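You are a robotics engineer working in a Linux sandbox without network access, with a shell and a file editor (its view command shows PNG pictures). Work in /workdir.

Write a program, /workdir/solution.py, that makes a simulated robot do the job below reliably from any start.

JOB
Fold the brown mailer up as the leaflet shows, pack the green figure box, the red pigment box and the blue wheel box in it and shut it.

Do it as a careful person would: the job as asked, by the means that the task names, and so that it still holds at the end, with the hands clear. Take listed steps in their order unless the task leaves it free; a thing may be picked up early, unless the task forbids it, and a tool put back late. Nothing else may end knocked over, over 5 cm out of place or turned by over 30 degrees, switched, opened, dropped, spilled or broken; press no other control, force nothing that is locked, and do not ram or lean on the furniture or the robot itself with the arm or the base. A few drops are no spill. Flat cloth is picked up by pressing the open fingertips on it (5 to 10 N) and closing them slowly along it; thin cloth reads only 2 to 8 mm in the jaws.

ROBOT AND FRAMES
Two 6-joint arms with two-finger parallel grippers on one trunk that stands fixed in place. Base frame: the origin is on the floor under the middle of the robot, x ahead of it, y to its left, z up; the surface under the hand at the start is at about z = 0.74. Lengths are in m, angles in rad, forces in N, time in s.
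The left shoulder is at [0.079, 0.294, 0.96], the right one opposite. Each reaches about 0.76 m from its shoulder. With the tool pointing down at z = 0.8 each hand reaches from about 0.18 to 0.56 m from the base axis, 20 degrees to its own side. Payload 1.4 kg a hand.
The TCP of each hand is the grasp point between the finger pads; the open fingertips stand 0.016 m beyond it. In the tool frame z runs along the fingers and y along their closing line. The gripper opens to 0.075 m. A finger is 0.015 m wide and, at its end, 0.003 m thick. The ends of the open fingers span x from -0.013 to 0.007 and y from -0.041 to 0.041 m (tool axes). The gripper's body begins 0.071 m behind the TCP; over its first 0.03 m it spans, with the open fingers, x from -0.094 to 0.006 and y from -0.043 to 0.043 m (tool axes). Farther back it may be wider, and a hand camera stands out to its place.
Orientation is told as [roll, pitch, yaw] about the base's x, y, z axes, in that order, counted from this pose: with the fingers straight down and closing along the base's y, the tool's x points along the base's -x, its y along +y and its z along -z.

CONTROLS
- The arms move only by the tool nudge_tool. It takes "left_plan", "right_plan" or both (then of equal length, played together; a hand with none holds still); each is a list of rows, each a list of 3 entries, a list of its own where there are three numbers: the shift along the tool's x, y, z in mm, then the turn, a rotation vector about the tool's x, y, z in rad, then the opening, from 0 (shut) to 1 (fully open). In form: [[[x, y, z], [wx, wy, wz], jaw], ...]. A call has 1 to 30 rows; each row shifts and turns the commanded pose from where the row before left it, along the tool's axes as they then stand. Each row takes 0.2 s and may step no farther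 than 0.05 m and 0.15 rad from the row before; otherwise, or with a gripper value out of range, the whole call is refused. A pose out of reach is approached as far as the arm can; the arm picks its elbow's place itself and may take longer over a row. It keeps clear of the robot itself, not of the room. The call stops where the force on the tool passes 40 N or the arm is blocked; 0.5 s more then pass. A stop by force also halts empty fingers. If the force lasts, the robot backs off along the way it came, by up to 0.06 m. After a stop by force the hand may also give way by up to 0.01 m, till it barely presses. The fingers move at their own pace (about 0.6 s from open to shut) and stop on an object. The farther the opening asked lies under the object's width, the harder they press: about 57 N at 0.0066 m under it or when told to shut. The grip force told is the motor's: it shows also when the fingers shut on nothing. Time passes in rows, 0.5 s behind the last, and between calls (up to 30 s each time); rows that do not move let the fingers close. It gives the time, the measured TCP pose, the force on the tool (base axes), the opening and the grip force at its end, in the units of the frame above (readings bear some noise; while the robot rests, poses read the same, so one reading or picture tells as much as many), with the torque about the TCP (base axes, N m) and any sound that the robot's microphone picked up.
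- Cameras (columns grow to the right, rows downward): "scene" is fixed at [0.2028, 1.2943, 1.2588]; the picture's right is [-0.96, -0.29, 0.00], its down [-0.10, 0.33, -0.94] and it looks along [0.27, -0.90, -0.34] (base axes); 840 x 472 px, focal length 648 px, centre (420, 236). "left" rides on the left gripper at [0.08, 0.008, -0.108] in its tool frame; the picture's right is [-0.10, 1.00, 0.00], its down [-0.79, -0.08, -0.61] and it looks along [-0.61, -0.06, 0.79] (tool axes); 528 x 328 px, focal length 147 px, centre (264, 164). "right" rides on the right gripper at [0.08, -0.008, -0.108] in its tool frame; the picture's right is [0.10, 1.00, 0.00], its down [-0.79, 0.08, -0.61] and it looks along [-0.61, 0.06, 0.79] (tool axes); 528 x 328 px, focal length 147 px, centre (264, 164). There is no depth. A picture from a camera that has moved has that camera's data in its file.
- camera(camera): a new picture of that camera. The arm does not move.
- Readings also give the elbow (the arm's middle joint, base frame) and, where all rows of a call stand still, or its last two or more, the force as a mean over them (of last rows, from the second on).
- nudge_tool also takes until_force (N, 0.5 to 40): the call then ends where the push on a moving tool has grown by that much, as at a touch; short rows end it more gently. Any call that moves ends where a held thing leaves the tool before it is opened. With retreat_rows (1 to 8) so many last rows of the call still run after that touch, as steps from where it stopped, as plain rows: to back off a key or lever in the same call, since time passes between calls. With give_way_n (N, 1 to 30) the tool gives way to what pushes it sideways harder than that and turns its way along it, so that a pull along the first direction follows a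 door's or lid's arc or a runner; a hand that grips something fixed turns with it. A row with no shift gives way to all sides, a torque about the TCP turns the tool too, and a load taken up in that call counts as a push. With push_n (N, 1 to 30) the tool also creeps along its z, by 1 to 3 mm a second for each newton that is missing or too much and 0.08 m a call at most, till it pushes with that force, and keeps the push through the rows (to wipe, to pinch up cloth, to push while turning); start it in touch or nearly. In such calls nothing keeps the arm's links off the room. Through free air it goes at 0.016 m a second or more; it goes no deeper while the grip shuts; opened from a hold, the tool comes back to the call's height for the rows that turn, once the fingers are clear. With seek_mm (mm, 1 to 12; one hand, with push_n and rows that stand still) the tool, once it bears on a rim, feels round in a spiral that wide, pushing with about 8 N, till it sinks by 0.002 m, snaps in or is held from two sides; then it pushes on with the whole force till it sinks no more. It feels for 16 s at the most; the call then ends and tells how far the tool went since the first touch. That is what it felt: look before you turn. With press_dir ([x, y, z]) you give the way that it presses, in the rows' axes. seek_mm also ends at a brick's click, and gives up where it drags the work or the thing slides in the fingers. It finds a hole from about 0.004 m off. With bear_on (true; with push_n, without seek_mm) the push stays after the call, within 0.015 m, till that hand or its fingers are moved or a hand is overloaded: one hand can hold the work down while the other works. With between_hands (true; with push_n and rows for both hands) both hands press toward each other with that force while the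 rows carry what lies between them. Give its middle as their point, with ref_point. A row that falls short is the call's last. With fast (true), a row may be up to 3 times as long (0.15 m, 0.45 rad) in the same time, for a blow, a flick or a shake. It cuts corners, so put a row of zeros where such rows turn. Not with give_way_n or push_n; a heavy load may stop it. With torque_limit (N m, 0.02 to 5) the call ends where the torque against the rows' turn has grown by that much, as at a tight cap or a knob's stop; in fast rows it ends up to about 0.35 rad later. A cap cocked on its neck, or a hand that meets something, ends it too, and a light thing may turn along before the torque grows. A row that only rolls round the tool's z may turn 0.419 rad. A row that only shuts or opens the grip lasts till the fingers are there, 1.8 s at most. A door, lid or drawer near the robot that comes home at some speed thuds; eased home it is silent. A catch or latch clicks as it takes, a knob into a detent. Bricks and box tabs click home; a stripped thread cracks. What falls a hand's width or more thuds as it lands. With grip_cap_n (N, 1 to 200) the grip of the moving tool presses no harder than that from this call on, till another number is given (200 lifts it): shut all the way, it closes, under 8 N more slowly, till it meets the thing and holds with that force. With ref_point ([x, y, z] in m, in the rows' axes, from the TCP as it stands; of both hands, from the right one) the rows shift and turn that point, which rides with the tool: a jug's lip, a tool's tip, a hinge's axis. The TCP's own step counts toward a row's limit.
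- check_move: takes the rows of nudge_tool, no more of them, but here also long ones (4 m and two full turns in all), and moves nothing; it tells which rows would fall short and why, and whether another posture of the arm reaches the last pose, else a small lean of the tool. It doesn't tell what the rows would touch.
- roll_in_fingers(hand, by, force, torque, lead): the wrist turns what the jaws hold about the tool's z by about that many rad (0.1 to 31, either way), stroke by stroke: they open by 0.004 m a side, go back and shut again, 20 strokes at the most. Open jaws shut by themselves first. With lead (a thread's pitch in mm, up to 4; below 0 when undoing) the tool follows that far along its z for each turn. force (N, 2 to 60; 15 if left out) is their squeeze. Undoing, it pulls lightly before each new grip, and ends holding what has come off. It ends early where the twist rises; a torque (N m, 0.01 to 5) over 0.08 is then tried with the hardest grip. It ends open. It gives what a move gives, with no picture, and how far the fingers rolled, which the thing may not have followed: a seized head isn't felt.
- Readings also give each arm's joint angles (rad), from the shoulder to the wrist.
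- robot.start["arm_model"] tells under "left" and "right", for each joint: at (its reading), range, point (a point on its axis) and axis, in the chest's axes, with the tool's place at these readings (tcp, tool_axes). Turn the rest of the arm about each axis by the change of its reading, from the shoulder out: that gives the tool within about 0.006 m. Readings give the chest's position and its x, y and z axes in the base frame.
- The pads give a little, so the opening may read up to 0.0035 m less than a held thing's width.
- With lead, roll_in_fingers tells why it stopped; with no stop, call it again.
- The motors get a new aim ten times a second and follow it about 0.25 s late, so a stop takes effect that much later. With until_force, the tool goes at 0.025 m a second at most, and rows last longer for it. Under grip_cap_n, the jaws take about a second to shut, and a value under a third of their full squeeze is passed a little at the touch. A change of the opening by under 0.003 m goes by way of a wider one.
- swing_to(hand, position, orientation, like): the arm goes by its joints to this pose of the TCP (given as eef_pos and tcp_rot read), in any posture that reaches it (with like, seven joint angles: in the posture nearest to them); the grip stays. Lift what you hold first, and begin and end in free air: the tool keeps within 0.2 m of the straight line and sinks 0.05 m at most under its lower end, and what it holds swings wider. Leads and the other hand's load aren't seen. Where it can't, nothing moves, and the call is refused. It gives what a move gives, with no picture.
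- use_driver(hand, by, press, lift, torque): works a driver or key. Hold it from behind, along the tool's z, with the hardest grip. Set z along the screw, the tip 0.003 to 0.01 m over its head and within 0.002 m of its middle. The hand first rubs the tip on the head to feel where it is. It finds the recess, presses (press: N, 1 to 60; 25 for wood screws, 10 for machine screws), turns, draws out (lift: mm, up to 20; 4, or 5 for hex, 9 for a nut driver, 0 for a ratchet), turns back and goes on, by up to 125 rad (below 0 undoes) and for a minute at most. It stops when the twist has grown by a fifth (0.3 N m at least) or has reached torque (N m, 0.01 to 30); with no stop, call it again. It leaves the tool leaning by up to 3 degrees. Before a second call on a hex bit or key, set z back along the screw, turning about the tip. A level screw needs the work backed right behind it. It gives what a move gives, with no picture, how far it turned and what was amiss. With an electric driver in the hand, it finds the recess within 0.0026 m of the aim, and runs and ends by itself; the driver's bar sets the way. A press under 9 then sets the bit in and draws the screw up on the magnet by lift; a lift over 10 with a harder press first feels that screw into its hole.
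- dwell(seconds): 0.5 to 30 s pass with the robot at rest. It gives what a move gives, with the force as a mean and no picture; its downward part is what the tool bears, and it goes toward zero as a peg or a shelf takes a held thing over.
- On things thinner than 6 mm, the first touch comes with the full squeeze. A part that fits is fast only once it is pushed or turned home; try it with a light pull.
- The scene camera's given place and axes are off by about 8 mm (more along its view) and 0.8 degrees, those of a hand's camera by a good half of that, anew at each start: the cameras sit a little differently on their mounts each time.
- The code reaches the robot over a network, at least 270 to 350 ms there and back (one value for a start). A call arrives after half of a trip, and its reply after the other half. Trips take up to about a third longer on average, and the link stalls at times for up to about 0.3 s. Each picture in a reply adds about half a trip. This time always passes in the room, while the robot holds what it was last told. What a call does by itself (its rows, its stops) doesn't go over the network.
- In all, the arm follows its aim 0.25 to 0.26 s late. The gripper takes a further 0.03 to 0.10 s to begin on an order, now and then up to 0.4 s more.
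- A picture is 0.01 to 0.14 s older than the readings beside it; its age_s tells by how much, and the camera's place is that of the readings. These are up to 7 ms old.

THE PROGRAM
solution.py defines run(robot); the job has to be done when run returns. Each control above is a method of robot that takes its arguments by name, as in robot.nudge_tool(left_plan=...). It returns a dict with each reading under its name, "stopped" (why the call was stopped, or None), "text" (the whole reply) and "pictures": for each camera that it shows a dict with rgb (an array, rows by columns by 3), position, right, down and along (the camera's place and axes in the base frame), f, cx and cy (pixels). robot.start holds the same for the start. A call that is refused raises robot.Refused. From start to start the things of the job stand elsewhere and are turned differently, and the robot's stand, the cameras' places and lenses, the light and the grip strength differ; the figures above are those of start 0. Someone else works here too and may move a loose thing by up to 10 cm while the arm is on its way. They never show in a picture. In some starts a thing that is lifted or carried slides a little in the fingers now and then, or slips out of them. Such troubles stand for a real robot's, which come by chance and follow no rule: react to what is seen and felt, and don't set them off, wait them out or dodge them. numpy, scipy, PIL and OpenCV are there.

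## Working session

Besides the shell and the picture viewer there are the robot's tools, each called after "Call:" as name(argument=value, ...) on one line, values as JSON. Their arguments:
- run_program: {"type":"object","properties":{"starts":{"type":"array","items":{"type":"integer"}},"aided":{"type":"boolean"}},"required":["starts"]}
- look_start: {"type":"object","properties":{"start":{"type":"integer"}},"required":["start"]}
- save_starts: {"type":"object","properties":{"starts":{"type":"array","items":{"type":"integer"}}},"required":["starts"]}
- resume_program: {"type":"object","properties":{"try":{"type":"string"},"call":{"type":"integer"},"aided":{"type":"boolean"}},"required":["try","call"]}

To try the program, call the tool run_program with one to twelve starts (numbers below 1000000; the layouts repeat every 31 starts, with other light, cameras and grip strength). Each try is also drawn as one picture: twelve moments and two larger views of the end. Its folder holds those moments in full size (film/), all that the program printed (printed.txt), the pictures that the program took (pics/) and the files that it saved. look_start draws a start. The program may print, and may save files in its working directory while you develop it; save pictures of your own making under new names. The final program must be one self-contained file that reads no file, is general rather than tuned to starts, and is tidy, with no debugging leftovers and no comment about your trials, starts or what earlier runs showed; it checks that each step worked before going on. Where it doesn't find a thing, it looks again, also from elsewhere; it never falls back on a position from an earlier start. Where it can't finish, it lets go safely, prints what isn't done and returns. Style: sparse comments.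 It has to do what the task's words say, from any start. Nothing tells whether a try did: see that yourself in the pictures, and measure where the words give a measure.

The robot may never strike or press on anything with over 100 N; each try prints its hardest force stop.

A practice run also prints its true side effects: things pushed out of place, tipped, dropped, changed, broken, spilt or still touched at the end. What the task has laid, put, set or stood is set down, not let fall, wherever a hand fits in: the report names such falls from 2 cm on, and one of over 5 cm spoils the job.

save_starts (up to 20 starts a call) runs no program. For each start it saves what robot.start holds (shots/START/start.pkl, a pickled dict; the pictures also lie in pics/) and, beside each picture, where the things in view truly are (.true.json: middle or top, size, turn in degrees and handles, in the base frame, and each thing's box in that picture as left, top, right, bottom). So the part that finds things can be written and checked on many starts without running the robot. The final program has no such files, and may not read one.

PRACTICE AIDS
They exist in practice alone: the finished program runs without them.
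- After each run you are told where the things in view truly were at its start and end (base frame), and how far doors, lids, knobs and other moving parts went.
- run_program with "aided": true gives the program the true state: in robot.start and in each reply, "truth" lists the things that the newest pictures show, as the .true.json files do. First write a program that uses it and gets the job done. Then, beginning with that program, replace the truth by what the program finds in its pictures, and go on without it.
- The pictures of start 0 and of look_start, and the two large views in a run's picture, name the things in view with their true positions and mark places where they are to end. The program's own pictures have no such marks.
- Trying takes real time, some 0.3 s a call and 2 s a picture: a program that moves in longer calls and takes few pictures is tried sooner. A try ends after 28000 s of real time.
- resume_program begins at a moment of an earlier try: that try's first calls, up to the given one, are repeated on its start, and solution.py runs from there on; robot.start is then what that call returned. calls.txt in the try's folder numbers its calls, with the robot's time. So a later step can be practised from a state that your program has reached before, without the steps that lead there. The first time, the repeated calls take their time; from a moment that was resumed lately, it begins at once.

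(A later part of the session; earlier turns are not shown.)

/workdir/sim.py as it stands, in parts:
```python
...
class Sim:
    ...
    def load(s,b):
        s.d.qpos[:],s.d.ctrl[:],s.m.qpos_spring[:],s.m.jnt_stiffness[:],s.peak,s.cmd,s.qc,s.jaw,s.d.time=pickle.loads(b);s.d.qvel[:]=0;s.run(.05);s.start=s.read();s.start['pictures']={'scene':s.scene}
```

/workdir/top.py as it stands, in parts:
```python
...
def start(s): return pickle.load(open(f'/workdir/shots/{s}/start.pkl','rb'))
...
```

```bash
cd /workdir && ls && wc -l src/*.py *.py exp/*.py
```

```text
chk.py
dry
dry.py
exp
last.py
law.py
mk
mont.py
pics
runs
shots
sim.py
solution.py
src
start0
top.py
v
  104 src/dev0.py
   56 src/dev1.py
   62 src/kin.py
   24 chk.py
   28 dry.py
   10 last.py
    5 law.py
   15 mont.py
  161 sim.py
  235 solution.py
   16 top.py
    9 exp/e1.py
   15 exp/e10.py
   13 exp/e11.py
   20 exp/e2.py
   20 exp/e3.py
   43 exp/e4.py
   42 exp/e5.py
   38 exp/e6.py
   26 exp/e7.py
   16 exp/e8.py
    8 exp/e9.py
  966 total
```

```bash
cd /workdir && cat src/kin.py src/dev0.py src/dev1.py
```

```text
import numpy as np
import cv2
from scipy.spatial.transform import Rotation as Rot

HANDS = ("left", "right")
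SIDE = {"left": 1.0, "right": -1.0}
DOWN = np.diag([-1.0, 1.0, -1.0])
TCP_OFFSET = np.array([0.044, 0.0, 0.1663])
JOINT_RANGE = np.array([[-2.583, 3.019], [-1.536, 2.059], [0.035, 3.054],
                        [-1.536, 1.536], [0.035, 3.107], [-2.059, 2.059]])


def vec(*a):
    return np.array(a, float)


def unit(v):
    return np.asarray(v, float) / np.linalg.norm(v)


def rot(axis, degrees):
    c, s = np.cos(np.radians(degrees)), np.sin(np.radians(degrees))
    if axis == "x":
        return np.array([[1, 0, 0], [0, c, -s], [0, s, c]])
    if axis == "y":
        return np.array([[c, 0, s], [0, 1, 0], [-s, 0, c]])
    return np.array([[c, -s, 0], [s, c, 0], [0, 0, 1]])


def inverse_kinematics(hand, p, R):
    """Joint angles for a TCP pose, and the smallest distance to a joint limit (below 0: out of reach)."""
    s = SIDE[hand]
    w = p - R @ TCP_OFFSET - vec(0.06, 0.3 * s, 0.96)
    yaw = np.arctan2(w[1], w[0])
    M = rot("z", -np.degrees(yaw)) @ R
    a = np.arctan2(M[0, 2], M[2, 2]) % (2 * np.pi)
    b = -np.arcsin(np.clip(M[1, 2], -1, 1))
    c = np.arctan2(M[1, 0], M[1, 1])
    r, z = np.hypot(w[0], w[1]) - 0.02 - 0.074 * np.sin(a), w[2] - 0.074 * np.cos(a)
    upper, fore = 0.264, 0.2523
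    cos_bend = (r * r + z * z - upper ** 2 - fore ** 2) / (2 * upper * fore)
    bend = np.arccos(np.clip(cos_bend, -1, 1))
    q2 = np.arctan2(r, z) - np.arctan2(fore * np.sin(bend), upper + fore * np.cos(bend))
    q3 = bend + 0.2403
    q = vec(-s * yaw, q2, q3, a - q2 - q3, np.pi / 2 - s * b, -s * c)
    margin = min((q - JOINT_RANGE[:, 0]).min(), (JOINT_RANGE[:, 1] - q).min(), (1 - cos_bend) * 2)
    return q, margin


def forward_kinematics(hand, q):
    """TCP position and rotation, with a point on each joint's axis and the axes."""
    s = SIDE[hand]
    d = np.degrees(q)
    Z = rot("z", -s * d[0])
    points = [vec(0.06, 0.3 * s, 0.96)]
    points.append(points[0] + Z[:, 0] * 0.02)
    for length, pitch in ((0.264, d[1]), (0.2523, d[1] + d[2] - np.degrees(0.2403)), (0.074, d[1:4].sum())):
        A = Z @ rot("y", pitch)
        points.append(points[-1] + A[:, 2] * length)
    R = A @ rot("x", s * (90 - d[4])) @ rot("z", -s * d[5])
    axes = [vec(0, 0, -s), Z[:, 1], Z[:, 1], Z[:, 1], -s * A[:, 0], -s * R[:, 2]]
    return points[-1] + R @ TCP_OFFSET, R, np.array(points + points[-1:]), np.array(axes)
import pickle, time
TIP=vec(0,0,0.016)
STIFF=vec(80,80,80,13,13,13);PLAY=vec(.006,.012,.011,.008,.007,.005)
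class Bot:
    def __init__(s,robot):
        s.robot=robot; s.r=robot.start; s.log=[]; s.n=0
        s.cmd={h:s.meas(h) for h in HANDS}
        s.jaw={h:min(1,s.r[h+'_finger_gap']/0.075) for h in HANDS}
        s.aim={h:(tip(s,h),s.cmd[h][1],s.jaw[h],np.zeros(3)) for h in HANDS}; s.play={h:np.zeros(6) for h in HANDS}; s.q={h:inverse_kinematics(h,*s.cmd[h])[0] for h in HANDS}
        s.T={}; s.out=open('log.txt','w'); s.note('start',s.r)
    def say(s,*a): print(*a,file=s.out,flush=True)
    def meas(s,h): return np.array(s.r[h+'_eef_pos']),Rot.from_euler('xyz',s.r[h+'_tcp_rot']).as_matrix()@DOWN
    def note(s,tag,r):
        s.seen=[]
        for l in r['text'].split('\n'):
            if tag!='cam' and not l.startswith(('t:','left_','right_','chest','left joints','right joints','stops so far')) and 'as was asked' not in l: s.say('TXT',l[:250])
        for t in r.get('truth') or []: s.T[t['name'].replace('brown mailer ','')]=t; s.seen.append(t['name'].replace('brown mailer ',''))
        s.log.append((tag,{k:v for k,v in r.items() if k!='text'},dict(s.cmd),dict(s.q)))
    def angles(s):
        m=s.T.get('brown mailer')
        if not m: return ''
        return f"M{m['centre'][0]*1000:.0f},{m['centre'][1]*1000:.0f},{m['yaw']:.0f},t{m['tilt']} "+' '.join(''.join(w[0] for w in n.split())+f":{t['now']:.0f}" for n,t in sorted(s.T.items()) if abs(t.get('now',0))>=1 and n in s.seen)
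    def show(s,tag,h):
        p,R=s.meas(h)
        s.say(tag,s.r['t'],h[0],fm(loc(s,p+R@TIP)),'e',fm(frame(s)[1].T@(s.aim[h][0]-p-R@TIP)*1000,0),'F',fm(frame(s)[1].T@s.r[h+'_wrist_force'],0),s.r[h+'_finger_gap'],s.angles(),s.r.get('sound',''))
    def cam(s,c):
        r=s.robot.camera(camera=c); s.note('cam',r); return r['pictures'][c]
    def save(s): pickle.dump(s.log,open('log.pkl','wb'))
    def swing(s,h,p,R):
        p=p-R@TIP
        s.r=s.robot.swing_to(hand=h,position=p.tolist(),orientation=Rot.from_matrix(R@DOWN).as_euler('xyz').tolist())
        s.cmd[h]=(p,R); s.note('swing',s.r)
    def go(s,step=0.03,turn=0.12,rows=1,opts={},**goals):
        goals={h:(g if isinstance(g,list) else [g]) for h,g in goals.items()}
        cur={h:s.aim[h] for h in goals}
        path={h:[] for h in goals}
        for i in range(max(len(g) for g in goals.values())):
            nxt={}
            for h,g in goals.items():
                g=g[min(i,len(g)-1)]
                nxt[h]=tuple(a if a is not None else b for a,b in zip(g[:3],cur[h]))+(np.asarray(g[3],float) if len(g)>3 else np.zeros(3),)
            w={h:Rot.from_matrix(cur[h][1].T@nxt[h][1]).as_rotvec() for h in goals}
            n=int(max([rows]+[np.ceil(max(np.linalg.norm(nxt[h][0]-cur[h][0])/step,np.linalg.norm(w[h])/turn,np.linalg.norm(nxt[h][3]-cur[h][3])/3)) for h in goals]))
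            for h in goals:
                for k in range(1,n+1):
                    R=cur[h][1]@Rot.from_rotvec(w[h]*k/n).as_matrix()
                    t=cur[h][0]+(nxt[h][0]-cur[h][0])*k/n; F=cur[h][3]+(nxt[h][3]-cur[h][3])*k/n
                    q,m=inverse_kinematics(h,t-R@TIP,R)
                    if m<0.01: s.say('IK',h,q.round(2),t); raise SystemExit
                    s.play[h]=np.clip(s.play[h]+(q-s.q[h])*2,-PLAY,PLAY); s.q[h]=q
                    _,_,P,A=forward_kinematics(h,q)
                    p,R,_,_=forward_kinematics(h,q+s.play[h]+np.cross(A,t-P)@F/STIFF)
                    path[h].append((p,R,nxt[h][2]))
            cur=nxt
        s.aim.update(cur)
        n=len(next(iter(path.values())))
        for i in range(0,n,30):
            plans={}
            for h in goals:
                p0,R0=s.cmd[h]; rws=[]
                for p,R,j in path[h][i:i+30]:
                    rws.append([(R0.T@(p-p0)*1000).tolist(),Rot.from_matrix(R0.T@R).as_rotvec().tolist(),float(j)]); p0,R0=p,R
                plans[h+'_plan']=rws; s.cmd[h]=(p0,R0); s.jaw[h]=j
            s.r=s.robot.nudge_tool(**plans,**opts)
            if s.r['stopped']:
                pass
                for h in goals: s.cmd[h]=s.meas(h)
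                s.note('go',s.r); return False
            s.note('go',s.r)
            if 'out of reach' in s.r['text']: raise SystemExit
        return True
def ori(z,x):
    z=unit(z);x=np.asarray(x,float);x=unit(x-z*(x@z));return np.column_stack([x,np.cross(z,x),z])
def run(robot):
    b=Bot(robot)
    try: main(b)
    except SystemExit: pass
    finally: b.save()
def frame(b):
    m=b.T['brown mailer']; a=m['yaw']; c=vec(m['centre'][0],m['centre'][1],0.74); Rm=rot('z',a)
    return (lambda u,v,z: c+Rm@vec(u,v,z)/1000),Rm
def touch(b,h,f=5,d=0.04):
    p,R=b.cmd[h]; t=p+R@TIP
    b.go(**{h:(t-vec(0,0,d),None,None)},step=0.003,opts=dict(until_force=f)); b.show('touch',h)
    p2,R2=b.meas(h); z=(p2+R2@TIP)[2]
    b.cmd[h]=(vec(p[0],p[1],p2[2]),R)
    return (z-0.74)*1000

def fm(a,n=1): return ','.join(f'{x:.{n}f}' for x in a)
def loc(b,p):
    W,Rm=frame(b); return Rm.T@(p-W(0,0,0))*1000
def tip(b,h):
    p,R=b.meas(h); return p+R@TIP
def cs(a): return np.cos(np.radians(a)),np.sin(np.radians(a))
def resync(b,h):
    b.swing(h,b.aim[h][0],b.aim[h][1]); b.play[h]*=0
def land(b,h,P,R,jaw,o=np.zeros(3)):
    b.go(**{h:(P+o+vec(0,0,.012),R,jaw)}); z=5
    for i in range(8):
        b.go(**{h:(P+o+vec(0,0,z/1000),R,jaw)},step=.004)
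        zz=loc(b,tip(b,h)-b.meas(h)[1]@R.T@o)[2]
        if zz<0.7 or b.r[h+'_wrist_force'][2]>2: break
        z-=min(3,zz)
    return z
def P(b,h,w,v,z,out=0,fwd=0,roll=0,jaw=0,F=(0,0,0)):
    W,Rm=b.fr;s=SIDE[h]
    t=W(-s*w,v,z)
    for k in (0,3,6,10,14,18,24,30):
        R=Rm@rot('y',-s*out)@rot('x',fwd+k)@rot('z',90-s*roll)@DOWN
        if inverse_kinematics(h,t-R@TIP,R)[1]>.1: break
    if k: b.say('  +fwd',k,h[0],round(w),round(v),round(z))
    return t,R,jaw,Rm@vec(-s*F[0],F[1],F[2])
def see(b,*cams):
    for c in cams: b.cam(c)
    b.fr=frame(b)
def mv(b,h,*ps,**k): return b.go(**{h:[P(b,h,*p) for p in ps]},**k)
def st(b,tag,h):
    W,Rm=b.fr;m=vec(-SIDE[h],1,1)
    b.say(tag,f"c{len(b.log)-1}",fm(m*(Rm.T@(tip(b,h)-W(0,0,0)))*1000,0),'F'+fm(m*(Rm.T@b.r[h+'_wrist_force']),0),b.angles())
def hold(b,h,w,v,out,fwd,roll,f=14):
    mv(b,h,(w,v,25,out,fwd,roll));mv(b,h,(w,v,4,out,fwd,roll),(w,v,4,out,fwd,roll,0,(0,0,-f)),step=.006)
def unhold(b,h,dz=.03):
    b.go(**{h:[(None,None,None),(b.aim[h][0]+vec(0,0,dz),None,None)]},step=.01)
def park(b,name,to):
    t=b.T[name];c=vec(*t['centre'][:2],.744);y=(t['yaw']+60)%180-60;h='right'
    for tl in (0,10,20,30,40):
        R=rot('z',25)@rot('y',-tl)@rot('z',y-25)@DOWN
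        if inverse_kinematics(h,c+vec(0,0,.05)-R@TIP,R)[1]>.08 and inverse_kinematics(h,c-R@TIP,R)[1]>.08: break
    up=vec(0,0,.05);to=vec(*to,.745)
    b.go(right=[(c+up,R,1)]);b.go(right=(c,R,1),step=.012);b.go(right=(c,R,.4),rows=3)
    b.go(right=[(c+up,R,.4),(to+up,R,.4),(to,R,.4)],step=.02);b.go(right=(to,R,1),rows=3);b.go(right=(to+up*2,R,1))
def drag(b,x,y,yaw,spots,f=10):
    see(b,'left');W,Rm=b.fr;m=b.T['brown mailer'];a=vec(*m['centre'][:2],m['yaw'])
    def both(z,F): return {h:P(b,h,*spots[h][:2],z,*spots[h][2:],0,(0,0,-F)) for h in HANDS}
    b.go(**both(30,0));b.go(**{h:[both(4,0)[h],both(4,f)[h]] for h in HANDS},step=.008);path={h:[] for h in HANDS}
    for k in np.linspace(0,1,6)[1:]:
        c=a+(vec(x,y,yaw)-a)*k;Rk=rot('z',c[2]);b.fr=((lambda u,v,z:vec(c[0],c[1],.74)+Rk@vec(u,v,z)/1000),Rk)
        for h in HANDS:
            p=both(4,f)[h];d=unit(p[0]-b.aim[h][0]);path[h].append(p[:3]+(p[3]+d*f*.5,))
    b.go(**path,step=.01);st(b,'drag','left');st(b,'drag','right')
    b.go(**{h:[both(4,0)[h],both(40,0)[h]] for h in HANDS},step=.01);see(b,'left');st(b,'dragged','left')
def flift(b,h,w0,L,v,amax,fwd=0,fh=6,lag=5,split=True):
    W,Rm=b.fr;resync(b,h);p=P(b,h,w0+L+9,v,0,0,fwd)
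    z=land(b,h,p[0],p[1],0);r=L+2
    mv(b,h,(w0+r,v,z,0,fwd),(w0+r,v,z,0,fwd,0,0,(-fh,0,0)),step=.002,rows=4,opts=dict(push_n=2,press_dir=(p[1].T@[0,0,-1]).tolist()));st(b,'pre',h)
    G=[(w0+r*cs(a)[0],v,z+r*cs(a)[1],-max(0,a-lag),fwd,0,0,(-fh*cs(a)[0]-1.5*cs(a)[1],0,1.5*cs(a)[0]-fh*cs(a)[1])) for a in np.linspace(0,amax,6)[1:]]
    for g in ([[g] for g in G] if split else [G]): mv(b,h,*g,step=.003);st(b,'arc',h)
    mv(b,h,(w0+r+12,v,z+r*cs(amax)[1]*.8,-amax/2,fwd));st(b,'off',h)
def resume(b,*held):
    see(b,'scene','left')
    for h in HANDS:
        if h in held: b.aim[h]=(b.aim[h][0]+vec(0,0,.02),)+b.aim[h][1:]
        resync(b,h)
D0=rot('z',90)@DOWN
def G(b,t,R,jaw,F=(0,0,0),finger=0):
    W,Rm=b.fr
    return W(*(t-R[:,1]*finger*37.5*jaw)),Rm@R,jaw,Rm@vec(*F)
def wing(th,lam,be,psi,e=25,d=68):
    H=vec(0,61.5,1.5)+rot('x',th)@vec(0,72.8,0);L=rot('x',th+lam);Wg=L@rot('y',be)
    return H+L@vec(-92.5,d,0)+Wg@vec(-e,0,0),Wg@rot('z',-psi)@rot('y',-90)@D0
```

View /workdir/start0/pics/000_scene.png

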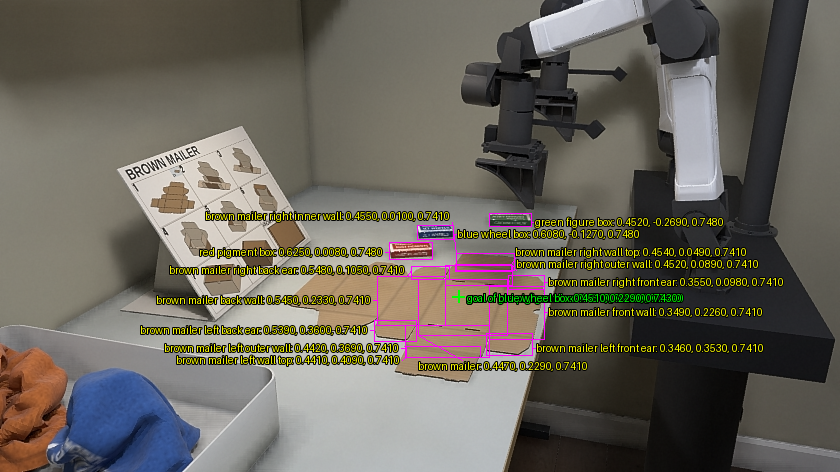

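View /workdir/v/blank.png

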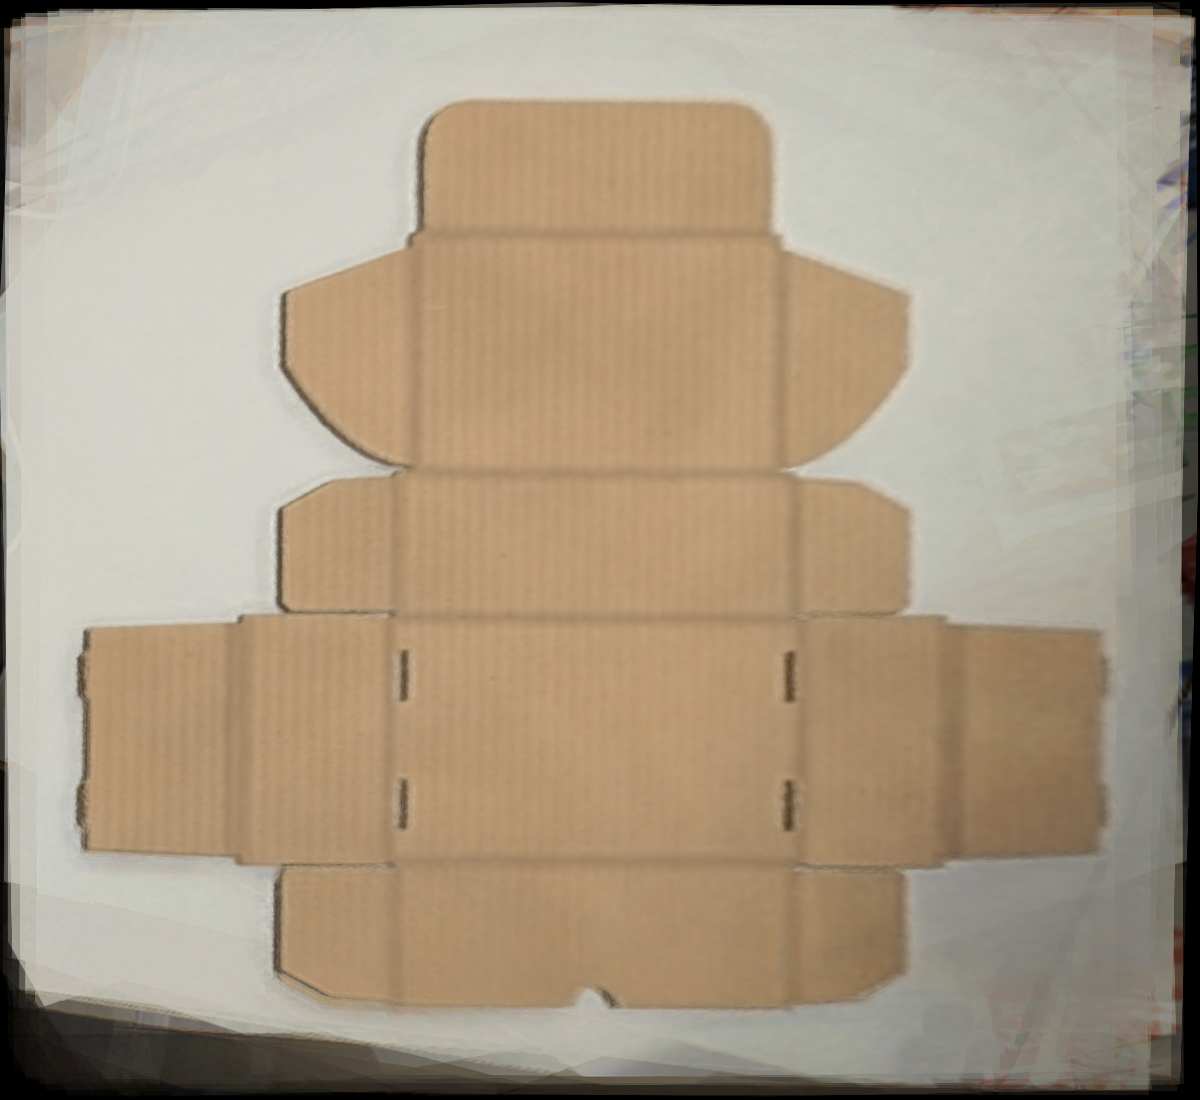

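```bash
cd /workdir && cat exp/e9.py exp/e10.py exp/e11.py mk last.py mont.py top.py chk.py; ls v runs; python -c "
import pickle
s=pickle.load(open('shots/0/start.pkl','rb'));print(s.keys());print(s['text'][:1500])"
```

```text
def main(b):
    see(b);park(b,'red pigment box',(.36,-.33));park(b,'green figure box',(.46,-.3))
    drag(b,.34,.03,-90,dict(left=(80,20,15,0,0),right=(85,20,25,10,0)))
    mv(b,'left',(170,195,40,0,20));hold(b,'right',55,185,28,30,0)
    for fh in (7,9,5):
        see(b,'left');flift(b,'left',92.5,64,200,40,fwd=20,fh=fh)
        if b.T['left lid wing']['now']>8: break
    else: return
def main(b):
    resume(b,'right')
    hold(b,'right',65,-30,42,10,30,14);see(b,'scene')
    mv(b,'left',(180,197,25,45,20),(166,197,5,50,20));mv(b,'left',(130,197,8,50,20),step=.006);st(b,'under','left')
    def A(a,w=122,r=135): return (w,61.5+r*cs(a)[0],r*cs(a)[1],55 if a<110 else 55-(a-110)*.6,max(0,(r*cs(a)[0]-50)/5),-max(0,25-a/3)*(r>150))
    for a in (20,35,50): mv(b,'left',A(a),step=.01);st(b,a,'left')
    mv(b,'left',A(25),A(10,180),A(20,180,240),step=.02);see(b,'scene');st(b,'rest','left')
    mv(b,'left',A(2,110,230),step=.02);mv(b,'left',A(2,78,230),step=.008);st(b,'under','left')
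    for a,w,r in ((15,72,225),(30,68,220),(50,62,215),(70,60,205),(90,60,195),(96,62,195)): mv(b,'left',A(a,w,r),step=.012);st(b,a,'left')
    mv(b,'left',A(90,62,195),A(70,62,205),A(50,64,215),A(35,70,220),step=.02);see(b,'scene');st(b,'rest','left')
    unhold(b,'right');hold(b,'right',160,-10,45,0,0,13);see(b,'scene')
    for a,w,r in ((50,62,215),(70,60,205),(90,60,195),(105,65,190),(105,70,130),(120,70,115),(135,70,100),(150,60,80),(160,50,65)): mv(b,'left',A(a,w,r),step=.012);st(b,a,'left')
    see(b,'scene')
    mv(b,'left',A(150,60,80),A(130,70,110),A(105,70,130),A(90,62,195),A(65,62,205),A(65,140,240),step=.02);see(b,'scene');st(b,'rest','left')
    b.robot.dwell(seconds=10);see(b,'scene');st(b,'rest','left')
def main(b):
    resume(b,'right');psi=-12
    hold(b,'right',50,185,28,30,0,14)
    mv(b,'left',(175,197,20,30,20),(165,197,5,30,20));mv(b,'left',(135,197,8,30,20,0,0,(-2,0,0)),(118,197,25,25,20,0,0,(-3,0,0)),(106,197,36,25,20,0,0,(-3,0,0)),step=.006);st(b,'wing','left')
    mv(b,'left',(125,197,25,30,20),(175,197,25,35,20));unhold(b,'right')
    hold(b,'right',40,-30,30,20,30,14);see(b,'scene');st(b,'wing','left')
    t,R=wing(0,0,42,psi,d=62)
    b.go(left=[G(b,t-R[:,2]*55,R,.5),G(b,t-R[:,2]*25,R,.4),G(b,t,R,.25)],step=.008);st(b,'under','left')
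    b.go(left=[G(b,t,R,0),G(b,t,R,0)],rows=4);st(b,f"pinch {b.r['left_finger_gap']}",'left')
    for th,lam,be in ((15,0,35),(30,0,33),(50,0,30),(60,-15,30),(65,-30,30),(70,-45,30),(70,-60,30),(45,-25,30)):
        b.go(left=G(b,*wing(th,lam,be,psi,d=62),0,rot('x',th)@vec(0,0,3+3*(lam<0))),step=.008);st(b,(th,lam,be),'left')
    b.go(left=(None,None,1),rows=5);see(b,'scene');st(b,'open','left')
    b.go(left=(b.aim['left'][0]-b.aim['left'][1][:,2]*.07,None,1));see(b,'scene');st(b,'rest','left')
#!/bin/sh
cat src/kin.py src/dev0.py src/dev1.py exp/$1.py > solution.py
import sys,glob,os
from mont import *
import argparse
ap=argparse.ArgumentParser();ap.add_argument('-r',default='');ap.add_argument('-c',default='scene');ap.add_argument('-s',type=float,default=1);ap.add_argument('-n',type=int,default=3);ap.add_argument('-crop',default='');ap.add_argument('-i',default='1:');ap.add_argument('-q',action='store_true');ap.add_argument('-o',default='a')
a=ap.parse_args()
d=sorted(glob.glob(f'runs/{a.r}*'),key=lambda p:int(p.split('/')[1].split('_')[0]))[-1];print(d)
if not a.q and os.path.exists(d+'/log.txt'): print(open(d+'/log.txt').read())
fs=sorted(glob.glob(f'{d}/film/*.png')) if a.c=='film' else sorted(glob.glob(f'{d}/pics/*{a.c}.png'),key=lambda p:int(os.path.basename(p).split('_')[0]))
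fs=eval(f'fs[{a.i}]') if ':' in a.i else [fs[int(i)] for i in a.i.split(',')]
mont(fs,f'v/{a.o}.png',a.n,a.s,eval(a.crop) if a.crop else None,labels=[os.path.basename(f) for f in fs])
import cv2,sys,numpy as np
def mont(files,out,cols=3,scale=1.0,crop=None,labels=None):
    ims=[]
    for i,f in enumerate(files):
        im=cv2.imread(f) if isinstance(f,str) else f
        if crop: im=im[crop[1]:crop[3],crop[0]:crop[2]]
        im=cv2.resize(im,None,fx=scale,fy=scale,interpolation=cv2.INTER_CUBIC if scale>1 else cv2.INTER_AREA)
        l=labels[i] if labels else (f if isinstance(f,str) else '')
        cv2.putText(im,l[-32:],(3,14),0,0.45,(0,255,255),1)
        ims.append(im)
    h=max(i.shape[0] for i in ims);w=max(i.shape[1] for i in ims)
    cols=min(cols,len(ims));rows=(len(ims)+cols-1)//cols
    o=np.zeros((rows*h,cols*w,3),np.uint8)
    for i,im in enumerate(ims): o[i//cols*h:i//cols*h+im.shape[0],i%cols*w:i%cols*w+im.shape[1]]=im
    cv2.imwrite(out,o)
import cv2,json,pickle,numpy as np
from mont import mont
def truth(s):
    T={}
    for c in ['scene','left','right']:
        for t in json.load(open(f'/workdir/shots/{s}/pics/000_{c}.true.json'))['things']: T[t['name']]=t
    return T
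def start(s): return pickle.load(open(f'/workdir/shots/{s}/start.pkl','rb'))
def proj(p,X):
    d=X-np.array(p['position']); z=d@np.array(p['along'])
    return np.stack([p['cx']+p['f']*(d@np.array(p['right']))/z,p['cy']+p['f']*(d@np.array(p['down']))/z],-1),z
def plane(p,o,ex,ey,w,h,res):
    u,v=np.meshgrid(np.arange(w),np.arange(h))
    X=np.array(o)+u[...,None]*res*np.array(ex)+v[...,None]*res*np.array(ey)
    q,z=proj(p,X); q[z<0]=-10
    return cv2.remap(p['rgb'][...,::-1].copy(),q[...,0].astype('f4')-.5,q[...,1].astype('f4')-.5,cv2.INTER_CUBIC)
import sys;sys.path.insert(0,'src')
from kin import *
import itertools
TIP=vec(0,0,.016);D=rot('z',90)@DOWN
def wing(th,lam,be,psi,e=30,d=68):
    H=vec(0,61.5,1.5)+rot('x',th)@vec(0,72.8,0);L=rot('x',th+lam);Wg=L@rot('y',be)
    return H+L@vec(-92.5,d,0)+Wg@vec(-e,0,0),Wg@rot('z',-psi)@rot('y',-90)@D
def O(h,out,fwd,roll): s=SIDE[h];return rot('y',-s*out)@rot('x',fwd)@rot('z',90-s*roll)@DOWN
def mg(h,c,Rm,t,R):
    q,m=inverse_kinematics(h,c+Rm@t/1000-Rm@R@TIP,Rm@R);return m
res=[]
for x,y,yaw,psi,b1 in itertools.product((.34,.37,.4,.43,.46),(-.1,-.05,0,.05,.1),(-90,-75,-60,-45,-30),(-15,0,15,30),(20,35)):
    c=vec(x,y,.74);Rm=rot('z',yaw)
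    a=min(mg('left',c,Rm,*wing(th,lam,be,psi)) for th,lam,be in ((0,0,35),(30,0,33),(60,0,(33+b1)/2),(90,0,b1),(120,-25,b1),(155,-45,b1)))
    l=max(min(mg('left',c,Rm,vec(-158,200,z),O('left',o,f,0)) for z,o in((0,0),(40,-35))) for f in(10,20,30))
    r=max(mg('right',c,Rm,vec(50,185,0),O('right',o,f,0)) for o,f in((25,25),(35,15),(25,35),(40,0)))
    r2=max(mg('right',c,Rm,vec(40,-30,0),O('right',o,f,r)) for o,f in((25,25),(35,15)) for r in (0,30))
    res.append((round(min(a,l,r,r2),2),x,y,yaw,psi,b1,*np.round([a,l,r,r2],2)))
for yaw in (-90,-75,-60,-45,-30):
    for r in sorted([r for r in res if r[3]==yaw])[::-1][:3]: print(*r)
for yaw,y,psi in((-90,.05,0),(-70,.03,20)):
  c=vec(.36,y,.74);Rm=rot('z',yaw)
  for th,lam,be in ((0,0,35),(30,0,33),(60,0,28),(90,0,20),(120,-25,20),(155,-45,20)):
    t,R=wing(th,lam,be,psi);print(th,inverse_kinematics('left',c+Rm@t/1000-Rm@R@TIP,Rm@R)[0].round(2),(c+Rm@t/1000).round(2))
runs:
003_start0
004_start13
005_start13
006_start13
007_start13
008_start13
009_start13
010_start26
011_start26
012_start26
013_start26
014_start26
015_start26
016_start26
017_start26
018_start26
019_start26
020_start26
021_start26
022_start26
023_start26
024_start26
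025_start26
026_start26
027_start26
028_start26

v:
a.png
b.png
blank.png
d.png
dict_keys(['stopped', 'text', 't', 'left_eef_pos', 'left_tcp_rot', 'left_wrist_force', 'left_moment', 'left_finger_gap', 'left_finger_force', 'left_joint angles', 'left_elbow', 'right_eef_pos', 'right_tcp_rot', 'right_wrist_force', 'right_moment', 'right_finger_gap', 'right_finger_force', 'right_joint angles', 'right_elbow', 'chest position', 'chest axes', 'pictures', 'arm_model'])
t: 0.0
left_eef_pos: [0.3355, 0.2043, 0.9532]
left_tcp_rot: [0.0, 0.011, 0.0]
left_wrist_force: [0.3, 0.5, -0.3]
left_moment: [-0.02, -0.01, 0.01]
left_finger_gap: 0.0749
left_finger_force: 0.1
left_joint angles: [0.29, 0.248, 0.0, 1.653, 1.251, 1.569, 0.29]
left_elbow: [0.1409, 0.2761, 1.2159]
right_eef_pos: [0.3086, -0.125, 1.0043]
right_tcp_rot: [0.004, 0.003, 0.002]
right_wrist_force: [1.1, -0.2, -0.8]
right_moment: [0.01, -0.02, 0.01]
right_finger_gap: 0.0749
right_finger_force: 0.0
right_joint angles: [0.538, 0.271, 0.0, 1.421, 1.45, 1.567, 0.534]
right_elbow: [0.1379, -0.2539, 1.214]
chest position: [0.0001, 0.0001, 0.9601]
chest axes: [[1.0, 0.0, 0.0], [0.0, 1.0, 0.0], [0.0, 0.0, 1.0]]
```

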